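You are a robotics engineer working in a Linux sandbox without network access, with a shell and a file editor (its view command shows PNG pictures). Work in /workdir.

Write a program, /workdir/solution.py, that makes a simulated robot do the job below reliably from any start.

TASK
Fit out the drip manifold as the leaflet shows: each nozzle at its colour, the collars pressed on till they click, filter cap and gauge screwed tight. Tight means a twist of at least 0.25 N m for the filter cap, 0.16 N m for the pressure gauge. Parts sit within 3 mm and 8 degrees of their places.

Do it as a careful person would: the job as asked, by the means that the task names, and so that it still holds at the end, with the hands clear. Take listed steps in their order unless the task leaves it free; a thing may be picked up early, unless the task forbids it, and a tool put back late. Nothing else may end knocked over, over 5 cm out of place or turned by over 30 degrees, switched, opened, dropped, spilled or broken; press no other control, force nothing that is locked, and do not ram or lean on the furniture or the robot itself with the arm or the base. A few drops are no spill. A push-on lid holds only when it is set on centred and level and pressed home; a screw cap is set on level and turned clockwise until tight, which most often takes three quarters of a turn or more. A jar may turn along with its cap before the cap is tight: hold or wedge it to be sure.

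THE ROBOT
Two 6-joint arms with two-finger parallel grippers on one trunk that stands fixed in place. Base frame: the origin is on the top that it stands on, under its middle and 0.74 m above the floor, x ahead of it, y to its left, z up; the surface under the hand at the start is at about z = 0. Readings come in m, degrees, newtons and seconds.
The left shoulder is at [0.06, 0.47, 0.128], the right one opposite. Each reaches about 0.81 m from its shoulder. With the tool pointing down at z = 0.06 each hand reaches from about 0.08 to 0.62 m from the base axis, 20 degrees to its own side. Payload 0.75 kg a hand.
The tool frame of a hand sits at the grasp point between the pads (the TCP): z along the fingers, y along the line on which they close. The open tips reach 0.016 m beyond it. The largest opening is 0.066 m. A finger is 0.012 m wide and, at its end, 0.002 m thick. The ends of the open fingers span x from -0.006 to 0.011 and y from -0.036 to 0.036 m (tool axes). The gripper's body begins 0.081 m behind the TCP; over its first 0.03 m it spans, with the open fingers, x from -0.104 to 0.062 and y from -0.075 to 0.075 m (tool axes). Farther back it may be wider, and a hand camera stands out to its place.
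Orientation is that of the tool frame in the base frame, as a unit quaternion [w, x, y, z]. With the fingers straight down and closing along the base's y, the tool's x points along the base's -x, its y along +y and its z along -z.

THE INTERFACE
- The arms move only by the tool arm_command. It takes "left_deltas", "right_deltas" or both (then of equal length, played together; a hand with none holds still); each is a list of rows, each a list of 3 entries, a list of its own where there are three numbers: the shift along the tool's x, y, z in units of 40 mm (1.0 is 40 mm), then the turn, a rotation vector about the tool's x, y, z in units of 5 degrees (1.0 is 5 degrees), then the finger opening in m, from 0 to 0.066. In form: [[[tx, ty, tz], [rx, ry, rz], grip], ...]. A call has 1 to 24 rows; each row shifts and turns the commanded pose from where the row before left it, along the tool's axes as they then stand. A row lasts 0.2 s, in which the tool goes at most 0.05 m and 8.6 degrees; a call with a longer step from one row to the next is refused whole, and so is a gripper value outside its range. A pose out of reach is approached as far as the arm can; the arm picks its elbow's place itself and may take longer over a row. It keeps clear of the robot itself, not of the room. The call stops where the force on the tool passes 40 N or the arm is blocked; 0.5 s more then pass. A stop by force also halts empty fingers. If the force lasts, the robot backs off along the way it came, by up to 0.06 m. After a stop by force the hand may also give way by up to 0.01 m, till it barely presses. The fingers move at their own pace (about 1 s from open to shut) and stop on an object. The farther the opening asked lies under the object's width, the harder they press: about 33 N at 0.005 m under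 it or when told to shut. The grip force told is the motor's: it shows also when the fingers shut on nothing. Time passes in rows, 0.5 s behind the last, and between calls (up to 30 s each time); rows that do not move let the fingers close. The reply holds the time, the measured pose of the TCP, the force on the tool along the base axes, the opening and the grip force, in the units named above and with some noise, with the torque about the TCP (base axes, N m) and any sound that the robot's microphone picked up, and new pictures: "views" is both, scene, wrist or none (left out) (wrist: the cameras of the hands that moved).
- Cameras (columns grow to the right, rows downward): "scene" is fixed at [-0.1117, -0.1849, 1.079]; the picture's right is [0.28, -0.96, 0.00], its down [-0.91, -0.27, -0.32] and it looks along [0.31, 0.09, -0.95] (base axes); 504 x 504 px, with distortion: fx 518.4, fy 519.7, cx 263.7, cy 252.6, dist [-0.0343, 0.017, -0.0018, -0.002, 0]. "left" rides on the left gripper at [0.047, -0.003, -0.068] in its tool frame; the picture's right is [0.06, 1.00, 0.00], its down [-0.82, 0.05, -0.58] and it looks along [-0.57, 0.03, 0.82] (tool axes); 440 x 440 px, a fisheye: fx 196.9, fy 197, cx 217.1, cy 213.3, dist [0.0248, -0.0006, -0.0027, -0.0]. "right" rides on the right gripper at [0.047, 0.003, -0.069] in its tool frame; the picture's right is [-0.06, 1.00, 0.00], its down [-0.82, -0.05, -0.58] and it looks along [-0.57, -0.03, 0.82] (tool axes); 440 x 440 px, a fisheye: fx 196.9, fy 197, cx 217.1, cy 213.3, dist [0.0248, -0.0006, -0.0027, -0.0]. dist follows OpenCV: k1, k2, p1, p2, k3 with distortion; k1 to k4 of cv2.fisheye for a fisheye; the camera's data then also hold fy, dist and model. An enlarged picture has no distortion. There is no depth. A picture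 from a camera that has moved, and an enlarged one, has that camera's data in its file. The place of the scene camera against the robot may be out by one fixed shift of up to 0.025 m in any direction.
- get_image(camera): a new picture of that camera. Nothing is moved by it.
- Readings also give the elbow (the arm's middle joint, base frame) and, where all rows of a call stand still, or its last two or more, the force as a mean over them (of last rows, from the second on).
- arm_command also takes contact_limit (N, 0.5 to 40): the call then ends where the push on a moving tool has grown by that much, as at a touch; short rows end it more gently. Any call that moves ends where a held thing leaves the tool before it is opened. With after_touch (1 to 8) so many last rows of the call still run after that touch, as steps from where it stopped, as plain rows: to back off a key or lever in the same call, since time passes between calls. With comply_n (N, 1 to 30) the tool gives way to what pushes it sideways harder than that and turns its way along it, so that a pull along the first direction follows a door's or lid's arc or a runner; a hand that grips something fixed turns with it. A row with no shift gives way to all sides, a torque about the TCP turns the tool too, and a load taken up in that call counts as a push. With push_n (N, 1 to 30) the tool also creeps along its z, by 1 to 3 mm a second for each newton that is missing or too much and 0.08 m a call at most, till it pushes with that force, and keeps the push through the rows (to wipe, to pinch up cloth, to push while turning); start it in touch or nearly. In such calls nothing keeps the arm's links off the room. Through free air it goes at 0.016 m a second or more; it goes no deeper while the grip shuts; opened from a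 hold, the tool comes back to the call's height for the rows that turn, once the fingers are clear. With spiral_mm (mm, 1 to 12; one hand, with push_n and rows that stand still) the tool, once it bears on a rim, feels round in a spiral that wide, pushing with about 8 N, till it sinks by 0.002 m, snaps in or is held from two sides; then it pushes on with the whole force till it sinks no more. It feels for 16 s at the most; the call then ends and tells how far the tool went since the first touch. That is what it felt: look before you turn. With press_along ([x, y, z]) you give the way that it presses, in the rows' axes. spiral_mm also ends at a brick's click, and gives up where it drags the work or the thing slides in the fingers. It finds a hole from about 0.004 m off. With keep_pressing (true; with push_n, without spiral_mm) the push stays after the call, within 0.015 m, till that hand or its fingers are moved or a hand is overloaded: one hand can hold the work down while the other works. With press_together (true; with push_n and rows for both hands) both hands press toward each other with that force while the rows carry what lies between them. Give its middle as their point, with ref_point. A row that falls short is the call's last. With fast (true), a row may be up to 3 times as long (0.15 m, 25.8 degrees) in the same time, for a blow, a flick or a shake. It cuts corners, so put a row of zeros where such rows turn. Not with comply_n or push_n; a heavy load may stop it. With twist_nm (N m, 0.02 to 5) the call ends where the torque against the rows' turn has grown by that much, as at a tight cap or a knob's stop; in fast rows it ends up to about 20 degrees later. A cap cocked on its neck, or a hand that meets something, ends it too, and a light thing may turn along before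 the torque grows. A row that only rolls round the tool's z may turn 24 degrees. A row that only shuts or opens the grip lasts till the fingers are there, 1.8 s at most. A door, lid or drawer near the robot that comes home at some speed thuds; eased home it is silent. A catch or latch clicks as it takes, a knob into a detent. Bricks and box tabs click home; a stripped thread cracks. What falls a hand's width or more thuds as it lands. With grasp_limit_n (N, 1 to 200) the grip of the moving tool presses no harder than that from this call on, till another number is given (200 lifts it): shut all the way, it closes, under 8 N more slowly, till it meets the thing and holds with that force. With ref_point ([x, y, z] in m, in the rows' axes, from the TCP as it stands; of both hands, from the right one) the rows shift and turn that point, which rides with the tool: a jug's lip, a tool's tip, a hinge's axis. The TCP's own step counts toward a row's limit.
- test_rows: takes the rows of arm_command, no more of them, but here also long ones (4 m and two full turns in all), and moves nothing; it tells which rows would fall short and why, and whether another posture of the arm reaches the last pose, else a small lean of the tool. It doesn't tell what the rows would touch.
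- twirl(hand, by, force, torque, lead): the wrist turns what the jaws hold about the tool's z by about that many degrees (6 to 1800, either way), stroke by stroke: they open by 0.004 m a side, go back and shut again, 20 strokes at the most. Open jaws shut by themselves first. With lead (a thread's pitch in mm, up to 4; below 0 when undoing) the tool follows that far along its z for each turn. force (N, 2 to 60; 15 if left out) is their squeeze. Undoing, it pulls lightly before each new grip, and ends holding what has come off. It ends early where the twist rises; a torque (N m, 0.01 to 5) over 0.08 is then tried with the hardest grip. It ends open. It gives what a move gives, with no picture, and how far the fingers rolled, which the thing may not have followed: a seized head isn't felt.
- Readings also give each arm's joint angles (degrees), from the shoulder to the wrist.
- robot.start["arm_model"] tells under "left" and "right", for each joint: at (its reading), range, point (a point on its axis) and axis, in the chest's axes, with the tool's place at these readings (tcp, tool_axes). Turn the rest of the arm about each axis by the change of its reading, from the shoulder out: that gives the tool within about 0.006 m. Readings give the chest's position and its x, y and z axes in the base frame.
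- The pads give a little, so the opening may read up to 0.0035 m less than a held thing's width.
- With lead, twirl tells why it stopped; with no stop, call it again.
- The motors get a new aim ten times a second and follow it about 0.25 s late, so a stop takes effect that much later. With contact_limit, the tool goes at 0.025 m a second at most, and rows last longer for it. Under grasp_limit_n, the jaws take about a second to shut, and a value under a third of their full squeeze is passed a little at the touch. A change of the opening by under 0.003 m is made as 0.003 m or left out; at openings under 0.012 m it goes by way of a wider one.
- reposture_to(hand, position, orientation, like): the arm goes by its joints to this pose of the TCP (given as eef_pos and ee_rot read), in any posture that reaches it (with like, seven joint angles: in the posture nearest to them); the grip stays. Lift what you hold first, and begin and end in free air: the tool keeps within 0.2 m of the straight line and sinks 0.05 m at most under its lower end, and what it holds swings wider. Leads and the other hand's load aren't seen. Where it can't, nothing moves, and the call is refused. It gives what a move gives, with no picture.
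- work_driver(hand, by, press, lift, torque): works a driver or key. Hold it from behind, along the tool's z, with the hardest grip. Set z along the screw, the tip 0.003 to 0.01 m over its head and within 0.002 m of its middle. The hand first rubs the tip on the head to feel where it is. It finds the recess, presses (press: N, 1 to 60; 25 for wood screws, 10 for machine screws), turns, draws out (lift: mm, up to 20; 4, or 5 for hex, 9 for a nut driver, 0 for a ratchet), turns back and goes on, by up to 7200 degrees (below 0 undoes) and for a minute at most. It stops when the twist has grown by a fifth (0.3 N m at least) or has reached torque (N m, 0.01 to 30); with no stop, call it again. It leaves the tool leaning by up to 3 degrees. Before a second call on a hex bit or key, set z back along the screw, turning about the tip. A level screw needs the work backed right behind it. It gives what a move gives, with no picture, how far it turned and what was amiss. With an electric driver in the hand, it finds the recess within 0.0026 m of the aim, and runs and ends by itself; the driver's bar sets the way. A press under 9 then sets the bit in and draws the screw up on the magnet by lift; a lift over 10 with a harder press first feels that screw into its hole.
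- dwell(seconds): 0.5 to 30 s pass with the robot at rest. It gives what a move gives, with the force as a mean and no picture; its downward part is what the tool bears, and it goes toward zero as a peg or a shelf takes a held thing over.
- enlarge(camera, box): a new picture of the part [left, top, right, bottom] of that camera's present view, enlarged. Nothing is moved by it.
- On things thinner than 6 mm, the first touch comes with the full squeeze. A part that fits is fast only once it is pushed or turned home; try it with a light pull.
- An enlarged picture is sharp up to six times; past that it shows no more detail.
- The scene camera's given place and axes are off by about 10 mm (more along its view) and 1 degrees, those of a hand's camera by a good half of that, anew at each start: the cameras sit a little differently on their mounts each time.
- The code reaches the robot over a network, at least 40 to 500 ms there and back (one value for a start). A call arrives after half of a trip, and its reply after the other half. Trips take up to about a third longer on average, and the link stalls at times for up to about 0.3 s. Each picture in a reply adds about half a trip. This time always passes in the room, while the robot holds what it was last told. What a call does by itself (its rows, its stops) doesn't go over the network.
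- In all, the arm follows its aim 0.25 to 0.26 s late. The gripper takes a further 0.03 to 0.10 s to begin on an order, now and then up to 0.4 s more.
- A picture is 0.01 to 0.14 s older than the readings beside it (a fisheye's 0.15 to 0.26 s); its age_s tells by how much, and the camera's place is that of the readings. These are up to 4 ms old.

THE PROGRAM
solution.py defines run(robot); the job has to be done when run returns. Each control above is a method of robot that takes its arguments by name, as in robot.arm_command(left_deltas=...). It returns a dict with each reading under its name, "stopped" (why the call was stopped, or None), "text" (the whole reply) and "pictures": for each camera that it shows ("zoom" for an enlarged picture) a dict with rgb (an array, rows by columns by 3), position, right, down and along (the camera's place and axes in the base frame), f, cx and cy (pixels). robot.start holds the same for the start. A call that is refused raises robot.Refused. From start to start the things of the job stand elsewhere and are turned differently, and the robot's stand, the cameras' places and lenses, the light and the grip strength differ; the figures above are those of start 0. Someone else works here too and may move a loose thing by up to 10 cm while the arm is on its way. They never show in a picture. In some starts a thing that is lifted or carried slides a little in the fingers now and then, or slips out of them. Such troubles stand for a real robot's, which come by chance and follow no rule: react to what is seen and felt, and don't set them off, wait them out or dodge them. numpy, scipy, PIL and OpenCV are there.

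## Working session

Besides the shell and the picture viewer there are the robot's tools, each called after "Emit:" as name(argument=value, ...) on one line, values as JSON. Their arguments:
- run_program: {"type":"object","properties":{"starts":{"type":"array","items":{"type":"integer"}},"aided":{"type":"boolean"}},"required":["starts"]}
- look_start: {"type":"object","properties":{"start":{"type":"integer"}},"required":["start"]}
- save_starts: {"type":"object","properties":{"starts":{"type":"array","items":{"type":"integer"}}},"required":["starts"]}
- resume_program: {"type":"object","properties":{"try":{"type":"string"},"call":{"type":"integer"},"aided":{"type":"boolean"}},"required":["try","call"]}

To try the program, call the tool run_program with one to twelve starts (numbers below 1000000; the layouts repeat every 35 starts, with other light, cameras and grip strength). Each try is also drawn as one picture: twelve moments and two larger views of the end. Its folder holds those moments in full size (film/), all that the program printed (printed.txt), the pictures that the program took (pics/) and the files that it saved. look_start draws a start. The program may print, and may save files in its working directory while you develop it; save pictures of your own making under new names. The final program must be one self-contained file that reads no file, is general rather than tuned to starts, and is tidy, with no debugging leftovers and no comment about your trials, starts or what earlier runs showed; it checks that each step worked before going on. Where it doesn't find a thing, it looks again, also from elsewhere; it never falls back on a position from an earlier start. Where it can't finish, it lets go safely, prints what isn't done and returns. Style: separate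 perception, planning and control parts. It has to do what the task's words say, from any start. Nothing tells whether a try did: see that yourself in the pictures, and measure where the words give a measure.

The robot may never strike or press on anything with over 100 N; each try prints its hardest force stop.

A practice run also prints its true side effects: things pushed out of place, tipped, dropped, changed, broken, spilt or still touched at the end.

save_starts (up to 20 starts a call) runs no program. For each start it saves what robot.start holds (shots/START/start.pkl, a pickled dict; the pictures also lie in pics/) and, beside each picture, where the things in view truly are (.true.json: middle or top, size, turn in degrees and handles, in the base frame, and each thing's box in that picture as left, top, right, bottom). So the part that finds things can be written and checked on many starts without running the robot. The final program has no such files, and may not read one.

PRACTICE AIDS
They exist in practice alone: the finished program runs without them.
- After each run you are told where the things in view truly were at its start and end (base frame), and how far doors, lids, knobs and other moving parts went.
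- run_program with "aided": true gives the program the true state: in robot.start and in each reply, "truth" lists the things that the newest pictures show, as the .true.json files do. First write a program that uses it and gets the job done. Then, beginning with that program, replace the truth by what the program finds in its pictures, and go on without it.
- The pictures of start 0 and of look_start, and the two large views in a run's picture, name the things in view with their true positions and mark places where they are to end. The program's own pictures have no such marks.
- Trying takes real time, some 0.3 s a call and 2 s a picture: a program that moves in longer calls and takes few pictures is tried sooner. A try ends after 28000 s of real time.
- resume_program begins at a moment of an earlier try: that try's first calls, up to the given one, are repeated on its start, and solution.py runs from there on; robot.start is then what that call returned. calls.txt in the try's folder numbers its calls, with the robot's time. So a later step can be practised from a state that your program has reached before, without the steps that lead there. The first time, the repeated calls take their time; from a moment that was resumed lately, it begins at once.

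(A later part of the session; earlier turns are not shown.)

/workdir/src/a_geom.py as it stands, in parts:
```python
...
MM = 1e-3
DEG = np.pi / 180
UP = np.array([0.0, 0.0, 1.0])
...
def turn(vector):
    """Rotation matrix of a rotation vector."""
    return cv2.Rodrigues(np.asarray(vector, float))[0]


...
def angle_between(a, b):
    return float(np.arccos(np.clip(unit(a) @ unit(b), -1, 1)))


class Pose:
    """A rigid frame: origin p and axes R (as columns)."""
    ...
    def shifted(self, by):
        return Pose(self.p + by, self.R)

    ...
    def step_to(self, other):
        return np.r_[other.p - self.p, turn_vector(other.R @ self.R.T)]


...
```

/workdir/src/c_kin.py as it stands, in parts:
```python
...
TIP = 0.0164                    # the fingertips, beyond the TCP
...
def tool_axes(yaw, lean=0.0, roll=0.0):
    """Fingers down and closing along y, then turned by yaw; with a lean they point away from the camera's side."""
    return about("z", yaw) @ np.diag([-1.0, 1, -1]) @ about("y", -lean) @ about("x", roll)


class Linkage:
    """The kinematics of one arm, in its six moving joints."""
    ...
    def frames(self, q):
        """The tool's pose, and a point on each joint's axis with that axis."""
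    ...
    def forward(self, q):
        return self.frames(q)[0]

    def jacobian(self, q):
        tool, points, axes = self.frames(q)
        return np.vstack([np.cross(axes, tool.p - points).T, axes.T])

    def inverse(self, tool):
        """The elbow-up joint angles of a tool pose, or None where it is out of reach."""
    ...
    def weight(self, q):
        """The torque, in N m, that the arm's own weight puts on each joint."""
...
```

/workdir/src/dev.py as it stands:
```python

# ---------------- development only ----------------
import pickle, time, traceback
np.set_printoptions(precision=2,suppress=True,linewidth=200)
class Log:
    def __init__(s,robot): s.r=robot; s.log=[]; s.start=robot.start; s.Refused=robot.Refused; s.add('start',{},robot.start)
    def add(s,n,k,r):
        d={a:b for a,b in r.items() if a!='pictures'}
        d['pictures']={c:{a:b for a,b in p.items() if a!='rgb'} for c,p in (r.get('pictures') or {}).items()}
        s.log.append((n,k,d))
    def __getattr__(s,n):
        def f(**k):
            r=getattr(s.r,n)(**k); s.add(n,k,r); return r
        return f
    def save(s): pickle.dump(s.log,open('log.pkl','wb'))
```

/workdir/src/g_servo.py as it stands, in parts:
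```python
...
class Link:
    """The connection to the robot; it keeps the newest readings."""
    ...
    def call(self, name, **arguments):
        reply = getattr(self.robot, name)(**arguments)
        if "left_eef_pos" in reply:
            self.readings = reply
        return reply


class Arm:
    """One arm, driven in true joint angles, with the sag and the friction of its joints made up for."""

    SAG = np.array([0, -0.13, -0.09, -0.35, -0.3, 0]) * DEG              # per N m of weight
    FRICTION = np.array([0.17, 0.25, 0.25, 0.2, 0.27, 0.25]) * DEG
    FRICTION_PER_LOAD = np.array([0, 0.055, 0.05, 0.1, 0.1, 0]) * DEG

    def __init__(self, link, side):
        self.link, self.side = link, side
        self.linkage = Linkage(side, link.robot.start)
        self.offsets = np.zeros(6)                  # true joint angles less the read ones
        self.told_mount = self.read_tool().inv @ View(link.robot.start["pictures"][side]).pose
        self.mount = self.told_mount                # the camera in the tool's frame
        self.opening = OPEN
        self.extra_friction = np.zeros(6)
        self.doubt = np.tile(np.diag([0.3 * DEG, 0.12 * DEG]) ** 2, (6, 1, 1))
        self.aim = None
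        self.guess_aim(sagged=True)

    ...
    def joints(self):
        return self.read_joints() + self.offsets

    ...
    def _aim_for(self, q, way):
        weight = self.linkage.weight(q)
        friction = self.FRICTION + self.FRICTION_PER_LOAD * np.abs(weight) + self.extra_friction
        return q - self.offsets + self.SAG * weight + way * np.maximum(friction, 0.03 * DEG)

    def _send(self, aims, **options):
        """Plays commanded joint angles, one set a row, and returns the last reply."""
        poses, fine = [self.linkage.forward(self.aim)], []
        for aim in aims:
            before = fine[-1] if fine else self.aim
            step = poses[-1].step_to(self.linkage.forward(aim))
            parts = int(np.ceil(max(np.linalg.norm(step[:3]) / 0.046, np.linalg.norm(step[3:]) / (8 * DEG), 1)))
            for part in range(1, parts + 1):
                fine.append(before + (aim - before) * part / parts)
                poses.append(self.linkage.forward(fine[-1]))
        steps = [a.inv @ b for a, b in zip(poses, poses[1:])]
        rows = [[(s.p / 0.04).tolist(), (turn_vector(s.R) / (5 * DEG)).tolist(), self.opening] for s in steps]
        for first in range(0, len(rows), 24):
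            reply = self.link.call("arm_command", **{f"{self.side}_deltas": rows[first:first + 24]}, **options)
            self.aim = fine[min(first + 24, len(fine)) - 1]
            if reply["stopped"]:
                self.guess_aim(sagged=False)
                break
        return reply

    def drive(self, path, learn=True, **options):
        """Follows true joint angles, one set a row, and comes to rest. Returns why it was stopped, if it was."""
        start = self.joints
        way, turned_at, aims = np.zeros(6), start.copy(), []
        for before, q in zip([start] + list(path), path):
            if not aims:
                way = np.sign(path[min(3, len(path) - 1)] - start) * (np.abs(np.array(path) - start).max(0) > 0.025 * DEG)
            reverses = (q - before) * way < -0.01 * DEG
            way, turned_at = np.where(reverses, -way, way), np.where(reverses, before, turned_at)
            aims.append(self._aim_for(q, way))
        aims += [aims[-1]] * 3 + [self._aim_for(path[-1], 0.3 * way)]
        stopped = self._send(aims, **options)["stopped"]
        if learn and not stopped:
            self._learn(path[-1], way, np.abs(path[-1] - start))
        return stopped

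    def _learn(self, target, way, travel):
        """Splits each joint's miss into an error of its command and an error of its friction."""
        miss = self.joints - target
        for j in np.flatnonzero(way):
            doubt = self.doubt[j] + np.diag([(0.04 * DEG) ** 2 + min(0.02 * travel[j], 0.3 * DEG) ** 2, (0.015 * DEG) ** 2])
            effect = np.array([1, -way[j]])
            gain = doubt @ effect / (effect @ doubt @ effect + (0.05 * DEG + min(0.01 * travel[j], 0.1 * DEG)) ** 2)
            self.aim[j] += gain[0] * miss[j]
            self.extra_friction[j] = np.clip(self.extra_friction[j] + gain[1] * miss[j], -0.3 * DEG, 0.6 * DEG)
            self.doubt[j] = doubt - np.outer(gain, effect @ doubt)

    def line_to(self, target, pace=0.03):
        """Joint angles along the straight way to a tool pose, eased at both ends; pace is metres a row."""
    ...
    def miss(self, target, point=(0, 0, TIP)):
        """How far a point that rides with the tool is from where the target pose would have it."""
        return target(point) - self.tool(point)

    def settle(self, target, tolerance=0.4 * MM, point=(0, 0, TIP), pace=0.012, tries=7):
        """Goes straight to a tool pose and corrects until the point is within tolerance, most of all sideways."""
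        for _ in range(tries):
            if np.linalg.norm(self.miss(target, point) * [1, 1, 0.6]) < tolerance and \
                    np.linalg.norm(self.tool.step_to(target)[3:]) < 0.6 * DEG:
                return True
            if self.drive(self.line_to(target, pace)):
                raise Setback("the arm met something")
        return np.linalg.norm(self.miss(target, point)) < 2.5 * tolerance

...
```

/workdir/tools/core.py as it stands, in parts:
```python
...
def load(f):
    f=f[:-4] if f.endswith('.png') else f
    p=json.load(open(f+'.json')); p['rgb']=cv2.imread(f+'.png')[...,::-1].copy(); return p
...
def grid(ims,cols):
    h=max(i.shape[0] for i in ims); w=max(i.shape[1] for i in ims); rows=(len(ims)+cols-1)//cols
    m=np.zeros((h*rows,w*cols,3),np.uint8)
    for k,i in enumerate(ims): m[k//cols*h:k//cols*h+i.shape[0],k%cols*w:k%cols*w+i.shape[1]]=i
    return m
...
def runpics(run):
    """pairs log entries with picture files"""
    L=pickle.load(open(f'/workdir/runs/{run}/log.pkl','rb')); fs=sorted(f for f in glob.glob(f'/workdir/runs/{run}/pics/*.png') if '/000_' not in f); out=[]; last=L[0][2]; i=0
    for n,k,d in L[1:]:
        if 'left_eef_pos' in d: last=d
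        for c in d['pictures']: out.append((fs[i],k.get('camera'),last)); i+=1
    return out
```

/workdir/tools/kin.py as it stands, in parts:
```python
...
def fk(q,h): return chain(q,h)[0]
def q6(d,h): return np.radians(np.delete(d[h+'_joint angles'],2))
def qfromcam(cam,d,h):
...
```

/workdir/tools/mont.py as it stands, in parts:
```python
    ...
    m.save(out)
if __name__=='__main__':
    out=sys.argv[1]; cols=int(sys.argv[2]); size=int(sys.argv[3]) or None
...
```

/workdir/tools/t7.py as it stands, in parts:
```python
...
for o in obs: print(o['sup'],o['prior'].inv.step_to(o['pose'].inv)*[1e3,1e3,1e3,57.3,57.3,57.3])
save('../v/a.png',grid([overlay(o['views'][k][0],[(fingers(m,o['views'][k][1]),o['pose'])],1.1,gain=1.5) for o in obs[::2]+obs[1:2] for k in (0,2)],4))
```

View /workdir/v/a.png

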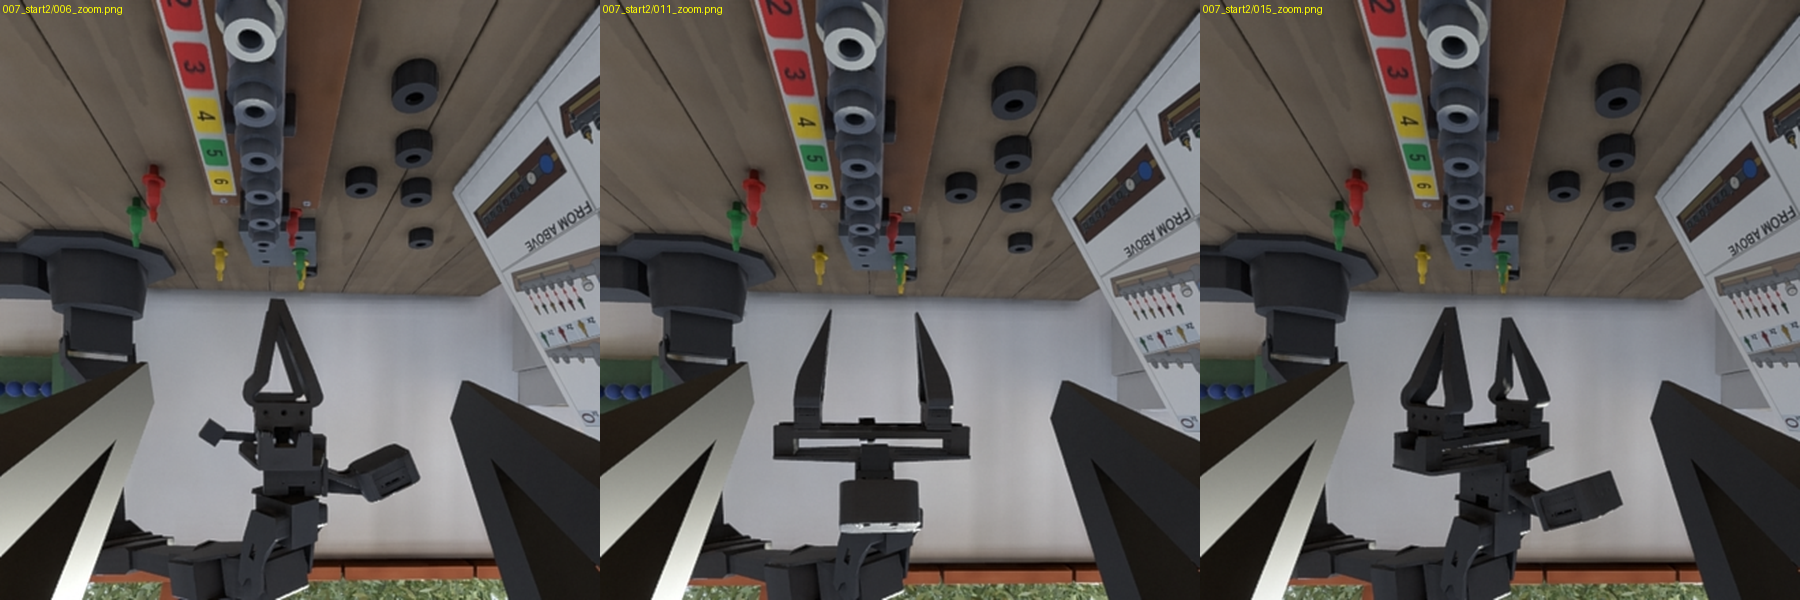

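```bash
cd /workdir/tools; cat > s1.py <<'E'
from core import *
exec(open('/workdir/src/c_kin.py').read())
def cmdlog(run,h):
    L=pickle.load(open(f'/workdir/runs/{run}/log.pkl','rb'))
    K=Linkage(h,L[0][2])
    def rt(d):
        w,x,y,z=d[h+'_ee_rot']; return Pose(d[h+'_eef_pos'],Rotation.from_quat([x,y,z,w]).as_matrix())
    def rj(d):
        q=np.delete(d[h+'_joint angles'],2)*DEG
        W=np.repeat([1/(0.06*MM),1/(0.04*DEG)],3)
        S=np.vstack([K.jacobian(q)*W[:,None],np.eye(6)/(0.04*DEG)])
        return q+np.linalg.lstsq(S,np.r_[K.forward(q).step_to(rt(d))*W,np.zeros(6)],rcond=None)[0]
    q0=rj(L[0][2]); SAG=np.array([0,-0.13,-0.09,-0.35,-0.3,0])*DEG
    C=K.forward(q0+SAG*K.weight(q0)); out=[]
    for n,k,d in L[1:]:
        if n=='arm_command' and h+'_deltas' in k:
            qs=[]
            for t,r,g in k[h+'_deltas']:
                C=C@Pose(np.array(t)*.04,turn(np.array(r)*5*DEG)); qs.append(K.inverse(C))
            out.append((np.array(qs),rj(d),d))
    return K,out
if __name__=='__main__':
    K,out=cmdlog('007_start2','right')
    np.set_printoptions(precision=2,suppress=True,linewidth=220,sign=' ',floatmode='fixed')
    prev=None
    for qs,q,d in out[3:32]:
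        if prev is not None: print('dq',(q-prev)/DEG,' peak-q',(qs[-2]-q)/DEG,' end-q',(qs[-1]-q)/DEG,np.round(K.weight(q)[[1,2,4]],1))
        prev=q
E
python s1.py
```

```text
dq [-6.22 -7.97 12.56  0.09 -4.23 36.64]  peak-q [-0.24 -1.56 -0.02  0.09 -0.09  0.08]  end-q [-0.20 -1.22 -0.16  0.03 -0.06 -0.03] [ 5.90  4.10  0.00]
dq [-0.13 -0.20  0.19  0.08 -0.05 -0.02]  peak-q [-0.21 -1.41 -0.08 -0.07 -0.08  0.21]  end-q [-0.17 -1.07 -0.22 -0.07 -0.04  0.10] [ 5.90  4.10  0.00]
dq [-0.16 -0.02  0.02  0.00  0.01 -0.02]  peak-q [-0.07 -0.34 -0.32 -0.15 -0.05  0.38]  end-q [-0.03 -0.67 -0.32 -0.10 -0.05  0.26] [ 5.90  4.10  0.00]
dq [-0.00  0.20 -0.03 -0.02 -0.02  0.05]  peak-q [ 0.12 -0.43 -0.51 -0.19 -0.09  0.44]  end-q [ 0.08 -0.79 -0.36 -0.12 -0.05  0.32] [ 5.90  4.10  0.00]
dq [ 0.02 -0.02 -0.01 -0.05 -0.08  0.08]  peak-q [ 0.21 -1.47 -0.30 -0.18  0.04  0.44]  end-q [ 0.14 -1.11 -0.30 -0.10  0.04  0.31] [ 5.90  4.10  0.00]
dq [ 0.06  0.06  0.61 -0.07 -0.65  0.25]  peak-q [ 0.21 -0.29 -0.01 -0.00 -0.29  0.22]  end-q [ 0.13 -0.66 -0.16 -0.00 -0.25  0.10] [ 5.90  4.10  0.00]
dq [ 0.19  0.24  0.79 -0.02 -1.15 -0.12]  peak-q [ 0.04 -0.21 -0.08  0.12 -0.16 -0.10]  end-q [-0.04 -0.59 -0.24  0.05 -0.11  0.01] [ 5.90  4.10  0.00]
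dq [-0.16  0.48  0.67  0.26 -1.03  0.05]  peak-q [-0.09 -0.36 -0.13 -0.08 -0.03 -0.22]  end-q [-0.01 -0.75 -0.28 -0.17  0.01 -0.08] [ 5.90  4.00  0.00]
dq [ 0.00  0.20  0.53 -0.27 -0.62 -0.28]  peak-q [ 0.02 -0.34 -0.05 -0.13 -0.26 -0.01]  end-q [ 0.02 -0.72 -0.20 -0.06 -0.21  0.14] [ 5.90  4.00  0.00]
dq [ 14.23  39.86 -70.24   0.06  30.10 -38.69]  peak-q [ 0.05 -0.37 -0.71  0.01  0.07 -0.23]  end-q [-0.02 -0.90 -0.55 -0.05  0.02 -0.08] [ 9.70  4.10  0.00]
dq [-0.05  0.19  0.49  0.03 -0.24 -0.02]  peak-q [-0.14 -0.35 -1.39 -0.09  0.42 -0.27]  end-q [-0.07 -0.88 -1.23 -0.09  0.36 -0.13] [ 9.70  4.10  0.00]
dq [-0.00  0.47 -2.08 -0.04  1.25 -0.01]  peak-q [-0.04 -0.75  0.02 -0.05 -0.49 -0.33]  end-q [-0.04 -1.28  0.21 -0.05 -0.56 -0.18] [ 9.70  4.10  0.00]
dq [ 0.01 -0.60  2.10  0.00 -1.50 -0.40]  peak-q [-0.05 -1.89 -0.88  0.03  0.37  0.03]  end-q [-0.05 -1.37 -1.03 -0.03  0.41  0.18] [ 9.70  4.10  0.00]
dq [-0.03  0.37 -1.02  0.06  0.76  0.35]  peak-q [-0.02 -0.73 -0.61 -0.00  0.02  0.26]  end-q [-0.02 -1.21 -0.49 -0.07 -0.01  0.13] [ 9.70  4.10  0.00]
dq [-0.02 -0.56  2.17 -0.00 -1.51 -0.01]  peak-q [ 0.00 -2.13 -0.31 -0.19 -0.07  0.08]  end-q [-0.00 -1.68 -0.42 -0.13 -0.04  0.08] [ 9.70  4.10  0.00]
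dq [ 0.02 -0.28  1.54 -0.02 -1.23  0.01]  peak-q [ 0.08 -2.39  0.02 -0.10 -0.23  0.07]  end-q [ 0.01 -1.92 -0.10 -0.10 -0.21  0.07] [ 9.70  4.20  0.00]
dq [-0.01 -0.88  2.10 -0.04 -1.46 -0.01]  peak-q [ 0.01 -2.05 -0.22 -0.06 -0.15  0.08]  end-q [ 0.00 -1.55 -0.37 -0.06 -0.13  0.08] [ 9.70  4.20  0.00]
dq [ 0.05 -0.33  1.77  0.01 -1.49  0.13]  peak-q [ 0.06 -1.91 -0.53  0.02  0.11 -0.04]  end-q [-0.01 -1.42 -0.68 -0.04  0.13 -0.04] [ 9.70  4.20  0.00]
dq [ 3.48 -2.90  0.72 -0.16  2.24 57.87]  peak-q [ 0.15 -2.08 -0.16  0.07  0.02 -0.02]  end-q [ 0.08 -1.61 -0.29  0.07 -0.00 -0.16] [ 9.40  4.10  0.00]
dq [ 0.19 -0.02 -0.08  0.05  0.22 -0.50]  peak-q [-0.00 -2.12  0.04  0.12 -0.27 -0.13]  end-q [-0.08 -1.65 -0.10  0.05 -0.25 -0.01] [ 9.40  4.10  0.00]
dq [-0.19 -0.08  0.07  0.11 -0.16  0.19]  peak-q [-0.09 -2.10  0.14  0.09 -0.25  0.19]  end-q [-0.02 -1.63 -0.01  0.01 -0.22  0.07] [ 9.40  4.10  0.00]
dq [ 0.01  0.03  0.00 -0.03  0.01  0.11]  peak-q [ 0.12 -1.46  0.25  0.01 -0.30 -0.08]  end-q [ 0.06 -1.46  0.09  0.01 -0.27 -0.08] [ 9.40  4.10  0.00]
dq [ 0.13 -0.08  0.02  0.06 -0.11 -0.10]  peak-q [ 0.04 -2.06  0.35  0.07 -0.25 -0.15]  end-q [-0.03 -1.59  0.18 -0.01 -0.21 -0.03] [ 9.40  4.10  0.00]
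dq [-0.04 -0.16  2.05 -0.05 -1.38 -0.02]  peak-q [-0.14 -2.18 -0.10 -0.00 -0.06  0.04]  end-q [-0.08 -1.71 -0.28 -0.00 -0.03  0.04] [ 9.40  4.20  0.00]
dq [-0.01 -0.14  0.73 -0.00 -0.49 -0.01]  peak-q [-0.05 -2.34  0.40  0.11 -0.65  0.05]  end-q [-0.05 -1.87  0.23  0.03 -0.62  0.05] [ 9.40  4.20  0.00]
dq [ 0.01 -0.23  1.88  0.01 -1.95  0.01]  peak-q [-0.06 -2.43  0.02  0.13 -0.08  0.21]  end-q [-0.06 -1.94 -0.17  0.05 -0.03  0.10] [ 9.40  4.20  0.00]
dq [-0.02 -0.31  1.24 -0.00 -0.95 -0.01]  peak-q [-0.04 -2.39 -0.10  0.15 -0.05  0.07]  end-q [-0.04 -1.90 -0.27  0.07 -0.01  0.07] [ 9.40  4.20  0.00]
dq [-29.88 -40.42  56.98   0.22 -16.83 -42.79]  peak-q [-0.39 -1.27  0.08  0.16 -0.33 -0.38]  end-q [-0.32 -0.93 -0.08  0.07 -0.30 -0.26] [ 5.40  4.10  0.00]
```

```bash
cd /workdir; cat > mk.sh <<'E'
#!/bin/bash
# usage: mk.sh files... -> solution.py
cd /workdir/src; cat "$@" > ../solution.py
E
chmod +x mk.sh; cat > src/x_run.py <<'E'
def run(robot):
    rb=Log(robot); link=Link(rb)
    try:
        L,R=Arm(link,'left'),Arm(link,'right')
        L.drive(L.line_to(Pose([0.33,0.35,0.25],tool_axes(0))))
        R.drive(R.line_to(Pose([0.33,-0.05,0.16],tool_axes(0))))
        def go(rows): link.call('arm_command',right_deltas=[[list(np.array(t)/40),list(np.array(r)/5),0.066] for t,r in rows])
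        Z=(0,0,0)
        for wig in (0,1):
            w=[(Z,(0,0,3)),(Z,(0,0,-3))] if wig else []
            for d in ((0,1,0),(-1,0,0),(0,0,1)):
                d=np.array(d,float)
                for s in (1,-1):
                    go([(d*6*s,Z)])
                    for i in range(16): go([(d*0.2*s,Z)]+w)
        for i in range(20): go([(Z,(0,0,0.06))])
        for i in range(20): go([(Z,(0,0.06,0))])
    finally: rb.save()
E
./mk.sh a_geom.py b_vision.py c_kin.py g_servo.py dev.py x_run.py
```

```text
(no output)
```

Emit:
run_program(starts=[2], aided=true)

```text
start 2: the program ran to its end; ended at 239 s after 246 calls; force stops 0; side effects: none; picture: runs/008_start2/film.png
truly, at the start (base frame, m): green nozzle middle [0.171, -0.278, 0.026], turned -87.0 degrees; red nozzle middle [0.207, -0.213, 0.026], turned -108.0 degrees; red nozzle middle [0.338, -0.266, 0.026], turned 66.0 degrees; yellow nozzle middle [0.246, -0.393, 0.026], turned 50.0 degrees; green nozzle middle [0.352, -0.374, 0.029], turned -85.0 degrees; yellow nozzle middle [0.356, -0.416, 0.029], turned -85.0 degrees; filter screen middle [0.176, 0.025, 0.031], turned -156.0 degrees; sealing ring middle [0.443, 0.33, 0.019], turned -88.0 degrees; lock collar middle [0.414, -0.085, 0.008], turned -179.0 degrees; lock collar middle [0.435, -0.156, 0.008], turned 170.0 degrees; lock collar middle [0.402, -0.213, 0.008], turned -32.0 degrees; lock collar middle [0.46, -0.228, 0.008], turned 119.0 degrees; lock collar middle [0.501, -0.34, 0.008], turned 97.0 degrees; lock collar middle [0.368, -0.474, 0.008], turned 87.0 degrees; filter cap middle [0.223, 0.344, 0.024], turned 173.0 degrees; pressure gauge middle [0.446, 0.178, 0.017], turned -171.0 degrees
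truly, at the end (base frame, m): green nozzle middle [0.171, -0.278, 0.026], turned -87.0 degrees; red nozzle middle [0.207, -0.213, 0.026], turned -108.0 degrees; red nozzle middle [0.338, -0.266, 0.026], turned 66.0 degrees; green nozzle middle [0.352, -0.374, 0.029], turned -85.0 degrees; yellow nozzle middle [0.356, -0.416, 0.029], turned -85.0 degrees; filter screen middle [0.176, 0.025, 0.031], turned -156.0 degrees; sealing ring middle [0.443, 0.33, 0.019], turned -88.0 degrees; lock collar middle [0.414, -0.085, 0.008], turned -179.0 degrees; lock collar middle [0.435, -0.156, 0.008], turned 170.0 degrees; lock collar middle [0.402, -0.213, 0.008], turned -32.0 degrees; lock collar middle [0.46, -0.228, 0.008], turned 119.0 degrees; lock collar middle [0.501, -0.34, 0.008], turned 97.0 degrees; lock collar middle [0.368, -0.474, 0.008], turned 87.0 degrees; filter cap middle [0.223, 0.344, 0.024], turned 173.0 degrees; pressure gauge middle [0.446, 0.178, 0.017], turned -171.0 degrees; parts board middle [0.444, 0.295, 0.009], turned -88.0 degrees
```

```bash
cd /workdir/tools; cat > s2.py <<'E'
from s1 import *
import matplotlib; matplotlib.use('Agg'); import matplotlib.pyplot as plt
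K,out=cmdlog(sys.argv[1],'right')
E=np.array([(qs[-1]-q)/DEG for qs,q,d in out]); Q=np.array([q/DEG for qs,q,d in out]); C=np.array([qs[-1]/DEG for qs,q,d in out])
fig,ax=plt.subplots(6,1,figsize=(16,12))
for j in range(6):
    ax[j].plot(Q[1:,j]-Q[1,j],'.-'); ax[j].plot(C[1:,j]-Q[1,j],'-'); ax[j].grid()
plt.tight_layout(); plt.savefig('../v/a.png',dpi=90)
E
python s2.py 008_start2
```

```text
Traceback (most recent call last):
  File "/workdir/tools/s2.py", line 2, in <module>
    import matplotlib; matplotlib.use('Agg'); import matplotlib.pyplot as plt
    ^^^^^^^^^^^^^^^^^
ModuleNotFoundError: No module named 'matplotlib'
```

```bash
cd /workdir/tools; cat >> core.py <<'E'
def plot(panels,f='/workdir/v/a.png',W=1500,H=170):
    """panels: list of (title,[series or (x,y)])"""
    ims=[];cols=[(0,90,220),(220,60,0),(0,150,0),(150,0,150),(0,0,0),(200,160,0)]
    for t,ss in panels:
        im=np.full((H,W,3),255,np.uint8); ss=[s if isinstance(s,tuple) else (np.arange(len(s)),s) for s in ss]
        x0,x1=min(np.min(s[0]) for s in ss),max(np.max(s[0]) for s in ss); y0,y1=min(np.min(s[1]) for s in ss),max(np.max(s[1]) for s in ss)+1e-9
        for (x,y),c in zip(ss,cols):
            P=np.c_[50+(np.array(x)-x0)/(x1-x0+1e-9)*(W-60),H-8-(np.array(y)-y0)/(y1-y0)*(H-16)].astype(np.int32)
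            if np.all(np.diff(x)>=0): cv2.polylines(im,[P],False,c,1)
            for p in P: cv2.circle(im,tuple(int(v) for v in p),2,c,-1)
        cv2.putText(im,f'{y1:.2f}',(0,14),0,.4,(0,0,0)); cv2.putText(im,f'{y0:.2f}',(0,H-4),0,.4,(0,0,0)); cv2.putText(im,f'{t} x:{x0:.2f}..{x1:.2f}',(60,14),0,.45,(0,0,0)); im[-1]=0; ims.append(im)
    save(f,np.vstack(ims))
E
cat > s2.py <<'E'
from s1 import *
K,out=cmdlog(sys.argv[1],'right')
Q=np.array([q/DEG for qs,q,d in out]); C=np.array([qs[-1]/DEG for qs,q,d in out])
plot([(f'j{j}',[Q[1:,j]-Q[1,j],C[1:,j]-Q[1,j]]) for j in range(6)])
E
python s2.py 008_start2
```

```text
(no output)
```

View /workdir/v/a.png

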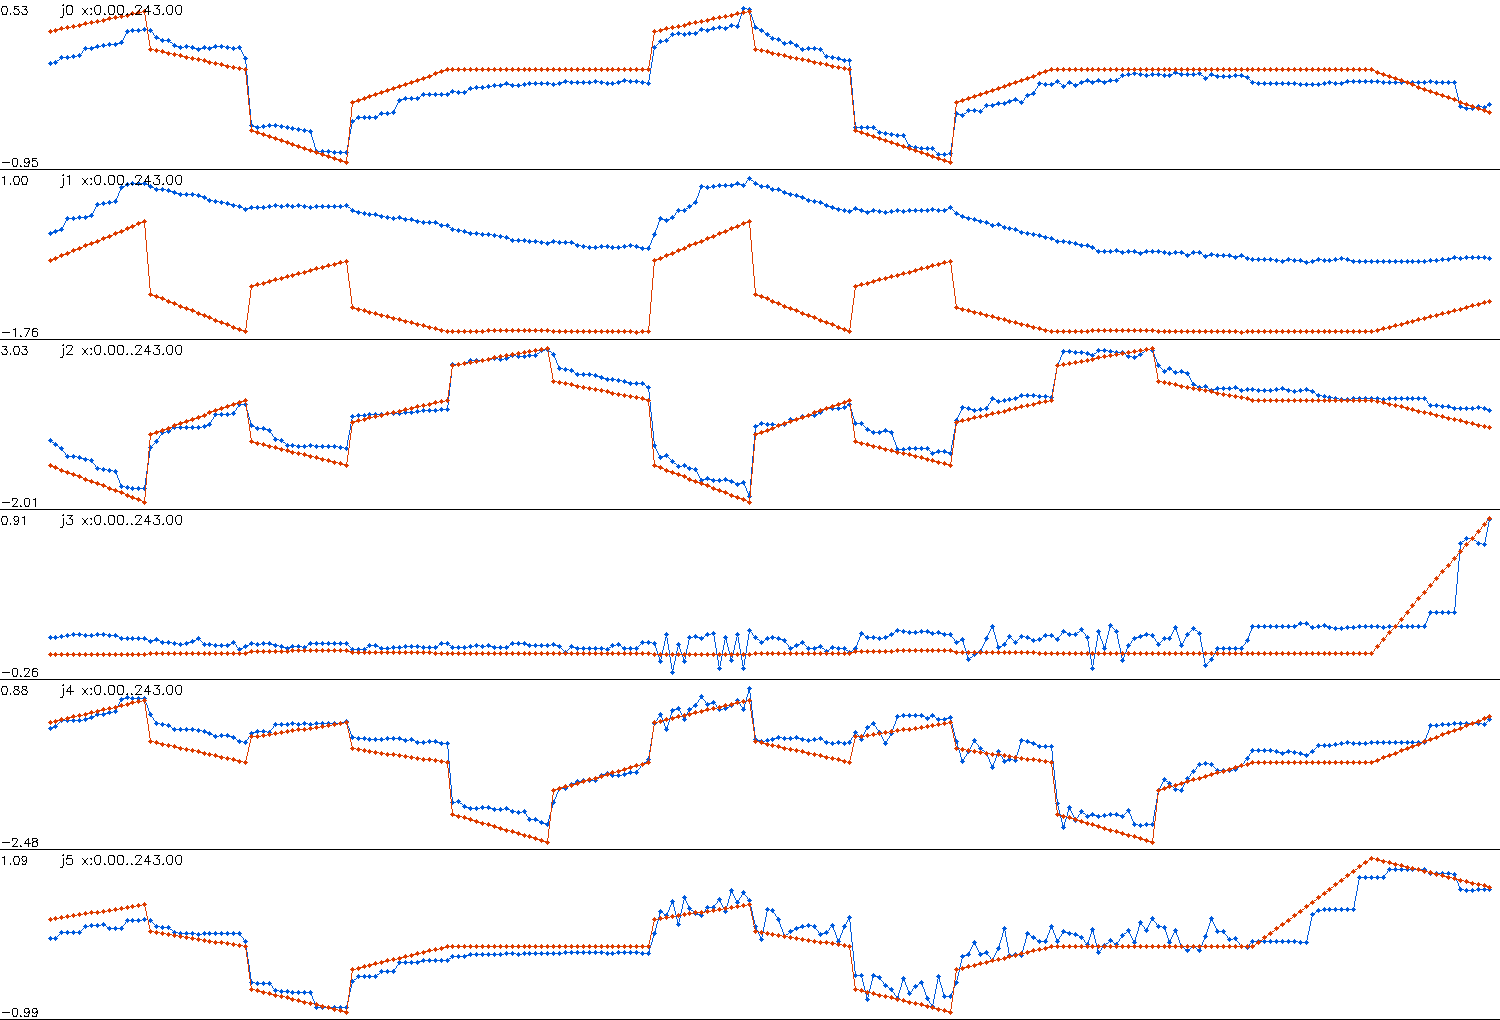

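```bash
cd /workdir; python - <<'E'
s=open('src/g_servo.py').read()
s=s.replace("""        aims += [aims[-1]] * 3 + [self._aim_for(path[-1], 0.3 * way)]
""","""        last = aims[-1]
        aims[-1] = last - self.NUDGE * (way[5] or 1)
        aims += [last] * 3 + [self._aim_for(path[-1], 0.2 * way)]
""")
s=s.replace("""    def __init__(self, link, side):""","""    NUDGE = np.array([0, 0, 0, 0, 0, 1.5]) * DEG       # the robot takes up a small correction only along with a larger step

    def __init__(self, link, side):""")
s=s.replace("""        for j in np.flatnonzero(way):
""","""        for j in np.flatnonzero(way[:5]):
""")
open('src/g_servo.py','w').write(s)
E
cat > src/x_run.py <<'E'
def run(robot):
    rb=Log(robot); link=Link(rb); rng=np.random.default_rng(0)
    try:
        L,R=Arm(link,'left'),Arm(link,'right')
        L.drive(L.line_to(Pose([0.33,0.35,0.25],tool_axes(0))))
        for k in range(10):
            T=Pose([rng.uniform(.25,.38),rng.uniform(-.3,0.02),rng.uniform(.15,.17)],tool_axes(rng.uniform(0,1.3)))
            R.drive(R.line_to(T)); out=[np.linalg.norm(R.miss(T))*1e3]
            for i in range(4): R.drive(R.line_to(T,.012)); out.append(np.linalg.norm(R.miss(T))*1e3)
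            o2=[]
            for i in range(4):
                T=T.shifted([0,0,-0.005]); R.drive(R.line_to(T,.004)); o2.append(np.linalg.norm(R.miss(T)[:2])*1e3)
            print(np.array(out),np.array(o2),R.extra_friction[:5]*57.3)
    finally: rb.save()
E
./mk.sh a_geom.py b_vision.py c_kin.py g_servo.py dev.py x_run.py
```

```text
(no output)
```

Emit:
run_program(starts=[2], aided=true)

```text
start 2: the program ran to its end; ended at 193 s after 91 calls; force stops 0; side effects: none; picture: runs/009_start2/film.png
truly, at the start (base frame, m): green nozzle middle [0.171, -0.278, 0.026], turned -87.0 degrees; red nozzle middle [0.207, -0.213, 0.026], turned -108.0 degrees; red nozzle middle [0.338, -0.266, 0.026], turned 66.0 degrees; yellow nozzle middle [0.246, -0.393, 0.026], turned 50.0 degrees; green nozzle middle [0.352, -0.374, 0.029], turned -85.0 degrees; yellow nozzle middle [0.356, -0.416, 0.029], turned -85.0 degrees; filter screen middle [0.176, 0.025, 0.031], turned -156.0 degrees; sealing ring middle [0.443, 0.33, 0.019], turned -88.0 degrees; lock collar middle [0.414, -0.085, 0.008], turned -179.0 degrees; lock collar middle [0.435, -0.156, 0.008], turned 170.0 degrees; lock collar middle [0.402, -0.213, 0.008], turned -32.0 degrees; lock collar middle [0.46, -0.228, 0.008], turned 119.0 degrees; lock collar middle [0.501, -0.34, 0.008], turned 97.0 degrees; lock collar middle [0.368, -0.474, 0.008], turned 87.0 degrees; filter cap middle [0.223, 0.344, 0.024], turned 173.0 degrees; pressure gauge middle [0.446, 0.178, 0.017], turned -171.0 degrees
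truly, at the end (base frame, m): green nozzle middle [0.171, -0.278, 0.026], turned -87.0 degrees; red nozzle middle [0.207, -0.213, 0.026], turned -108.0 degrees; red nozzle middle [0.338, -0.266, 0.026], turned 66.0 degrees; yellow nozzle middle [0.246, -0.393, 0.026], turned 50.0 degrees; green nozzle middle [0.352, -0.374, 0.029], turned -85.0 degrees; yellow nozzle middle [0.356, -0.416, 0.029], turned -85.0 degrees; filter screen middle [0.176, 0.025, 0.031], turned -156.0 degrees; sealing ring middle [0.443, 0.33, 0.019], turned -88.0 degrees; lock collar middle [0.414, -0.085, 0.008], turned -179.0 degrees; lock collar middle [0.435, -0.156, 0.008], turned 170.0 degrees; lock collar middle [0.402, -0.213, 0.008], turned -32.0 degrees; lock collar middle [0.46, -0.228, 0.008], turned 119.0 degrees; lock collar middle [0.501, -0.34, 0.008], turned 97.0 degrees; lock collar middle [0.368, -0.474, 0.008], turned 87.0 degrees; filter cap middle [0.223, 0.344, 0.024], turned 173.0 degrees; pressure gauge middle [0.446, 0.178, 0.017], turned -171.0 degrees
[1.52 1.52 2.18 2.33 0.72] [0.5  1.7  0.68 0.38] [-0.07 -0.01 -0.16 -0.24 -0.08]
[2.45 2.99 0.36 5.46 0.52] [0.07 0.16 0.19 1.12] [-0.07 -0.1  -0.3  -0.27 -0.26]
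[1.7  4.3  2.96 3.55 2.62] [0.55 0.67 0.5  1.  ] [-0.07 -0.16 -0.2  -0.3  -0.23]
[1.51 1.49 0.79 0.79 0.65] [0.72 0.16 0.31 0.2 ] [-0.09 -0.11 -0.2  -0.28 -0.19]
[2.21 2.28 1.73 0.5  1.09] [0.48 0.18 0.19 1.42] [-0.14 -0.03 -0.22 -0.3  -0.19]
[1.31 1.11 0.86 0.64 0.66] [0.83 0.88 0.91 0.58] [-0.17 -0.02 -0.22 -0.3  -0.16]
[0.2  0.5  0.74 0.5  0.47] [0.37 0.26 1.48 0.23] [-0.17 -0.04 -0.22 -0.28 -0.23]
[2.19 1.48 1.23 1.83 1.26] [0.85 0.84 0.28 0.27] [-0.12 -0.02 -0.25 -0.27 -0.25]
[0.5  1.19 0.69 0.55 0.41] [0.09 0.54 0.41 0.33] [-0.11 -0.06 -0.27 -0.23 -0.2 ]
[0.2  0.98 1.55 2.39 1.45] [0.7  0.56 0.54 0.55] [-0.13 -0.06 -0.28 -0.23 -0.28]
```

```bash
cd /workdir/tools; python - <<'E'
from s1 import *
K,out=cmdlog('009_start2','right')
np.set_printoptions(precision=2,suppress=True,linewidth=220,sign=' ',floatmode='fixed')
prev=None
for qs,q,d in out[0:29]:
    if prev is not None: print('dq',(q-prev)/DEG,' dcmd',(qs[-2]-pc)/DEG,' peak-q',(qs[-2]-q)/DEG,len(qs),round(d['clock']-t,1))
    prev=q; pc=qs[-2]; t=d['clock']
E
```

```text
dq [ 0.05 -0.08 -0.23 -0.33 -0.07  0.01]  dcmd [ 0.08 -1.26 -1.01 -0.48  0.58 -0.00]  peak-q [ 0.28 -1.51 -0.80 -0.03  0.39  0.51] 6 1.8
dq [ 0.10 -0.08  0.24  0.37  0.46  0.38]  dcmd [ 0.02 -0.05  0.93  0.41  0.10  0.00]  peak-q [ 0.20 -1.48 -0.11  0.01  0.04  0.13] 6 1.8
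dq [-0.20  0.00 -0.30 -0.15 -0.60 -0.50]  dcmd [-0.39  0.60 -0.83 -0.19 -0.72 -0.50]  peak-q [ 0.01 -0.89 -0.64 -0.03 -0.08  0.13] 6 1.8
dq [ 0.11  0.00  0.29  0.12  0.25  0.30]  dcmd [ 0.35 -0.00  0.76  0.11  0.52  0.50]  peak-q [ 0.25 -0.89 -0.17 -0.04  0.19  0.33] 6 1.7
dq [ 0.13  0.27  0.50 -0.20 -0.69  0.14]  dcmd [-0.10  0.81  0.62 -0.12 -1.22 -0.00]  peak-q [ 0.02 -0.35 -0.04  0.05 -0.34  0.19] 7 2.0
dq [ 0.06  0.23  0.90  0.20 -1.08 -0.43]  dcmd [-0.12  0.23  0.72  0.11 -1.06 -0.50]  peak-q [-0.15 -0.35 -0.22 -0.04 -0.32  0.12] 7 2.0
dq [-0.21  0.24  0.40 -0.02 -1.01  0.12]  dcmd [-0.11  0.26  0.58 -0.10 -0.95  0.50]  peak-q [-0.06 -0.34 -0.05 -0.12 -0.27  0.50] 7 2.0
dq [ 0.27  0.34  0.83 -0.36 -1.01  0.28]  dcmd [ 0.33  0.28  0.70 -0.03 -0.90  0.00]  peak-q [ 0.00 -0.40 -0.17  0.21 -0.16  0.22] 8 2.2
dq [ 13.89  39.96 -70.84   0.48  30.62 -39.24]  dcmd [ 14.01  39.98 -71.51   0.14  31.03 -39.40]  peak-q [ 0.12 -0.38 -0.84 -0.12  0.25  0.06] 17 4.0
dq [ 0.05  0.83 -0.50 -0.29  0.38  0.55]  dcmd [ 0.04  0.09  0.79 -0.14 -0.49  0.50]  peak-q [ 0.11 -1.11  0.45  0.03 -0.62  0.01] 6 1.8
dq [-0.03 -1.23  1.80  0.20 -1.30 -0.17]  dcmd [-0.10 -2.17  0.68  0.11 -0.45 -0.50]  peak-q [ 0.04 -2.05 -0.67 -0.06  0.23 -0.33] 6 1.9
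dq [ 0.01  0.32 -1.73  0.02  1.18 -0.45]  dcmd [ 0.10  1.67 -1.22 -0.10  0.86 -0.00]  peak-q [ 0.13 -0.69 -0.17 -0.18 -0.09  0.12] 6 1.7
dq [ 0.00 -0.03  1.03 -0.04 -0.59  0.58]  dcmd [-0.09  0.14  0.78 -0.05 -0.47  0.50]  peak-q [ 0.03 -0.53 -0.41 -0.19  0.03  0.04] 6 1.9
dq [ 0.01 -0.34  1.89 -0.07 -1.43 -0.05]  dcmd [ 0.00 -1.79  1.84 -0.03 -1.32 -0.50]  peak-q [ 0.03 -1.98 -0.46 -0.15  0.14 -0.40] 8 2.1
dq [ 0.00 -0.27  1.52 -0.02 -1.16 -0.30]  dcmd [-0.00 -0.43  1.70  0.03 -1.26  0.00]  peak-q [ 0.02 -2.13 -0.27 -0.10  0.04 -0.10] 7 2.0
dq [-0.02 -0.53  2.10  0.02 -1.62  0.17]  dcmd [-0.00 -0.45  1.68  0.00 -1.29  0.50]  peak-q [ 0.04 -2.05 -0.70 -0.12  0.38  0.23] 7 2.0
dq [ 0.00 -0.52  1.47 -0.09 -0.91 -0.05]  dcmd [-0.00 -0.30  1.33  0.00 -1.06 -0.50]  peak-q [ 0.03 -1.82 -0.84 -0.02  0.23 -0.21] 7 2.0
dq [ 3.52 -2.64  0.51 -0.03  2.30 57.68]  dcmd [ 3.67 -3.06  1.10  0.01  2.05 58.20]  peak-q [ 0.19 -2.24 -0.24  0.02 -0.02  0.31] 17 4.0
dq [ 0.04 -0.40  1.30  0.00 -0.90 -0.04]  dcmd [ 0.03 -0.19  0.23  0.07 -0.21 -0.25]  peak-q [ 0.18 -2.03 -1.31  0.08  0.67  0.10] 6 1.8
dq [-0.02  0.18 -1.69  0.02  1.42  0.10]  dcmd [-0.09  1.38 -0.80  0.06  0.36  0.25]  peak-q [ 0.11 -0.84 -0.41  0.11 -0.39  0.25] 6 1.8
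dq [ 0.09 -0.39  1.92  0.18 -1.58 -0.26]  dcmd [ 0.10 -1.39  0.72  0.05 -0.45 -0.50]  peak-q [ 0.12 -1.83 -1.61 -0.02  0.74  0.01] 6 1.8
dq [-0.03  0.03 -1.23 -0.02  0.87  0.31]  dcmd [-0.23  1.34 -0.83 -0.09  0.41  0.50]  peak-q [-0.08 -0.53 -1.22 -0.09  0.29  0.21] 6 1.7
dq [ 0.01 -0.14  0.86 -0.28 -0.75 -0.23]  dcmd [ 0.09 -1.44  1.92 -0.03 -1.35 -0.50]  peak-q [-0.00 -1.82 -0.15  0.16 -0.30 -0.06] 8 2.2
dq [-0.09 -0.24  2.11  0.33 -1.85  0.20]  dcmd [-0.11 -0.22  1.88  0.16 -1.45  0.50]  peak-q [-0.02 -1.79 -0.38 -0.01  0.10  0.24] 9 2.4
dq [ 0.07 -0.13  1.06 -0.26 -0.76 -0.09]  dcmd [ 0.23 -0.18  1.37 -0.11 -1.06 -0.50]  peak-q [ 0.14 -1.84 -0.06  0.15 -0.21 -0.17] 8 2.2
dq [-0.00 -0.21  2.24  0.25 -1.67  0.01]  dcmd [-0.10 -0.18  1.45  0.13 -1.23  0.50]  peak-q [ 0.04 -1.80 -0.86  0.03  0.24  0.32] 8 2.2
dq [-30.05 -39.72  56.47  -0.01 -16.93 -42.81]  dcmd [-30.11 -39.43  57.37   0.05 -17.29 -43.44]  peak-q [-0.02 -1.51  0.04  0.09 -0.13 -0.31] 20 4.6
dq [ 0.19 -0.40  0.35 -0.01  0.01 -0.02]  dcmd [ 0.22 -0.26  0.15 -0.04  0.12  0.00]  peak-q [ 0.00 -1.36 -0.17  0.06 -0.02 -0.29] 6 1.8
```

```bash
cd /workdir; python - <<'E'
s=open('src/g_servo.py').read()
s=s.replace("FRICTION = np.array([0.17, 0.25, 0.25, 0.2, 0.27, 0.25]) * DEG","FRICTION = np.array([0.1, 0.2, 0.06, 0.04, 0.08, 0.2]) * DEG")
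s=s.replace("np.diag([0.3 * DEG, 0.12 * DEG])","np.diag([0.3 * DEG, 0.05 * DEG])").replace("(0.015 * DEG) ** 2","(0.004 * DEG) ** 2").replace("(0.04 * DEG) ** 2 + min","(0.08 * DEG) ** 2 + min")
s=s.replace("""    def settle(self""","""    def trimmed(self, q, target, point):
        \"\"\"Joint angles in which the wrist, having the least friction, takes up the point's sideways miss.\"\"\"
        tool, centres, axes = self.linkage.frames(q)
        slope = np.cross(axes[3:5], tool(point) - centres[3:5]).T[:2]
        bend = np.linalg.solve(slope.T @ slope + 0.02 ** 2 * np.eye(2), slope.T @ (target(point) - tool(point))[:2])
        return q + np.r_[0, 0, 0, bend * (np.abs(bend) > 0.04 * DEG), 0]

    def settle(self""")
open('src/g_servo.py','w').write(s)
E
cat > src/x_run.py <<'E'
def run(robot):
    rb=Log(robot); link=Link(rb); rng=np.random.default_rng(0)
    try:
        L,R=Arm(link,'left'),Arm(link,'right'); P=(0,0,TIP); N0=R.NUDGE.copy()
        L.drive(L.line_to(Pose([0.33,0.35,0.25],tool_axes(0))))
        for k in range(14):
            if k%7==0: rng=np.random.default_rng(0); R.NUDGE=N0*(k==0); print('nudge',R.NUDGE[5])
            T=Pose([rng.uniform(.25,.38),rng.uniform(-.3,0.02),rng.uniform(.15,.17)],tool_axes(rng.uniform(0,1.3)))
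            R.drive(R.line_to(T)); out=[np.linalg.norm(R.miss(T)[:2])*1e3]
            for i in range(3): R.drive([R.trimmed(R.joints,T,P)]); out.append(np.linalg.norm(R.miss(T)[:2])*1e3)
            o2=[]
            for i in range(5):
                T=T.shifted([0,0,-0.004]); q0=R.joints; q=R.trimmed(R.line_to(R.tool.shifted([0,0,-.004]))[-1],T,P)
                R.drive([q0+(q-q0)*s for s in (.4,.8,1)]); o2.append(np.linalg.norm(R.miss(T)[:2])*1e3)
            print(np.array(out),np.array(o2),R.extra_friction[:5]*57.3,round(R.joints[2]*57.3),round(angle_between(R.tool.axis,-UP)*57.3,1))
    finally: rb.save()
E
./mk.sh a_geom.py b_vision.py c_kin.py g_servo.py dev.py x_run.py
```

```text
(no output)
```

Emit:
run_program(starts=[2], aided=true)

```text
start 2: the program ran to its end; ended at 262 s after 127 calls; force stops 0; side effects: none; picture: runs/010_start2/film.png
truly, at the start (base frame, m): green nozzle middle [0.171, -0.278, 0.026], turned -87.0 degrees; red nozzle middle [0.207, -0.213, 0.026], turned -108.0 degrees; red nozzle middle [0.338, -0.266, 0.026], turned 66.0 degrees; yellow nozzle middle [0.246, -0.393, 0.026], turned 50.0 degrees; green nozzle middle [0.352, -0.374, 0.029], turned -85.0 degrees; yellow nozzle middle [0.356, -0.416, 0.029], turned -85.0 degrees; filter screen middle [0.176, 0.025, 0.031], turned -156.0 degrees; sealing ring middle [0.443, 0.33, 0.019], turned -88.0 degrees; lock collar middle [0.414, -0.085, 0.008], turned -179.0 degrees; lock collar middle [0.435, -0.156, 0.008], turned 170.0 degrees; lock collar middle [0.402, -0.213, 0.008], turned -32.0 degrees; lock collar middle [0.46, -0.228, 0.008], turned 119.0 degrees; lock collar middle [0.501, -0.34, 0.008], turned 97.0 degrees; lock collar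 middle [0.368, -0.474, 0.008], turned 87.0 degrees; filter cap middle [0.223, 0.344, 0.024], turned 173.0 degrees; pressure gauge middle [0.446, 0.178, 0.017], turned -171.0 degrees
truly, at the end (base frame, m): green nozzle middle [0.171, -0.278, 0.026], turned -87.0 degrees; red nozzle middle [0.207, -0.213, 0.026], turned -108.0 degrees; red nozzle middle [0.338, -0.266, 0.026], turned 66.0 degrees; yellow nozzle middle [0.246, -0.393, 0.026], turned 50.0 degrees; filter screen middle [0.176, 0.025, 0.031], turned -156.0 degrees; sealing ring middle [0.443, 0.33, 0.019], turned -88.0 degrees; lock collar middle [0.414, -0.085, 0.008], turned -179.0 degrees; lock collar middle [0.435, -0.156, 0.008], turned 170.0 degrees; lock collar middle [0.402, -0.213, 0.008], turned -32.0 degrees; lock collar middle [0.46, -0.228, 0.008], turned 119.0 degrees; lock collar middle [0.501, -0.34, 0.008], turned 97.0 degrees; lock collar middle [0.368, -0.474, 0.008], turned 87.0 degrees; filter cap middle [0.223, 0.344, 0.024], turned 173.0 degrees; pressure gauge middle [0.446, 0.178, 0.017], turned -171.0 degrees; nozzle block middle [0.327, -0.376, 0.008], turned -85.0 degrees; parts board middle [0.444, 0.295, 0.009], turned -88.0 degrees
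nudge 0.026179938779914945
[0.78 0.33 0.2  0.04] [0.57 0.31 0.96 1.22 0.16] [ 0.   -0.   -0.    0.01 -0.  ] 102 0.1
[2.17 0.2  1.37 1.6 ] [0.95 0.32 0.56 0.18 0.43] [ 0.   -0.03 -0.13  0.05 -0.25] 38 0.5
[1.12 1.11 0.18 0.16] [0.48 0.53 0.73 0.77 0.22] [ 0.   -0.03 -0.13  0.03 -0.26] 45 0.6
[0.81 0.72 0.17 0.43] [2.25 0.6  0.31 0.21 0.53] [ 0.   -0.   -0.13  0.02 -0.24] 105 0.5
[0.39 0.36 0.4  0.31] [0.87 0.89 0.88 0.95 0.43] [ 0.   -0.   -0.16  0.02 -0.25] 79 0.1
[1.56 0.55 0.36 0.44] [1.59 0.72 0.74 0.69 0.13] [-0.01  0.02 -0.16  0.01 -0.24] 119 0.2
[0.79 0.34 0.34 0.53] [1.19 0.24 0.64 1.65 1.04] [-0.01  0.02 -0.17  0.   -0.24] 93 0.6
nudge 0.0
[1.29 0.29 0.39 0.36] [0.47 0.44 0.9  0.54 1.7 ] [-0.01  0.01 -0.17  0.01 -0.24] 102 0.8
[1.47 0.78 0.78 0.59] [1.41 0.32 0.33 0.46 0.16] [-0.    0.   -0.25  0.02 -0.24] 40 0.3
[0.06 0.08 0.34 0.43] [0.17 0.3  0.74 0.34 0.28] [-0.01  0.   -0.26  0.02 -0.24] 44 0.3
[1.17 0.71 1.08 0.47] [0.62 0.45 0.51 1.28 0.15] [-0.    0.01 -0.26  0.02 -0.22] 105 0.1
[1.03 1.31 0.49 0.59] [0.53 0.35 0.52 1.02 0.09] [-0.    0.01 -0.25  0.02 -0.23] 79 0.1
[0.76 0.48 0.86 0.97] [0.6  0.75 0.15 0.66 1.04] [-0.    0.01 -0.25  0.03 -0.2 ] 119 0.4
[2.34 0.56 0.44 0.24] [3.04 1.11 0.63 0.6  0.9 ] [-0.    0.01 -0.22  0.04 -0.19] 94 0.1
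```

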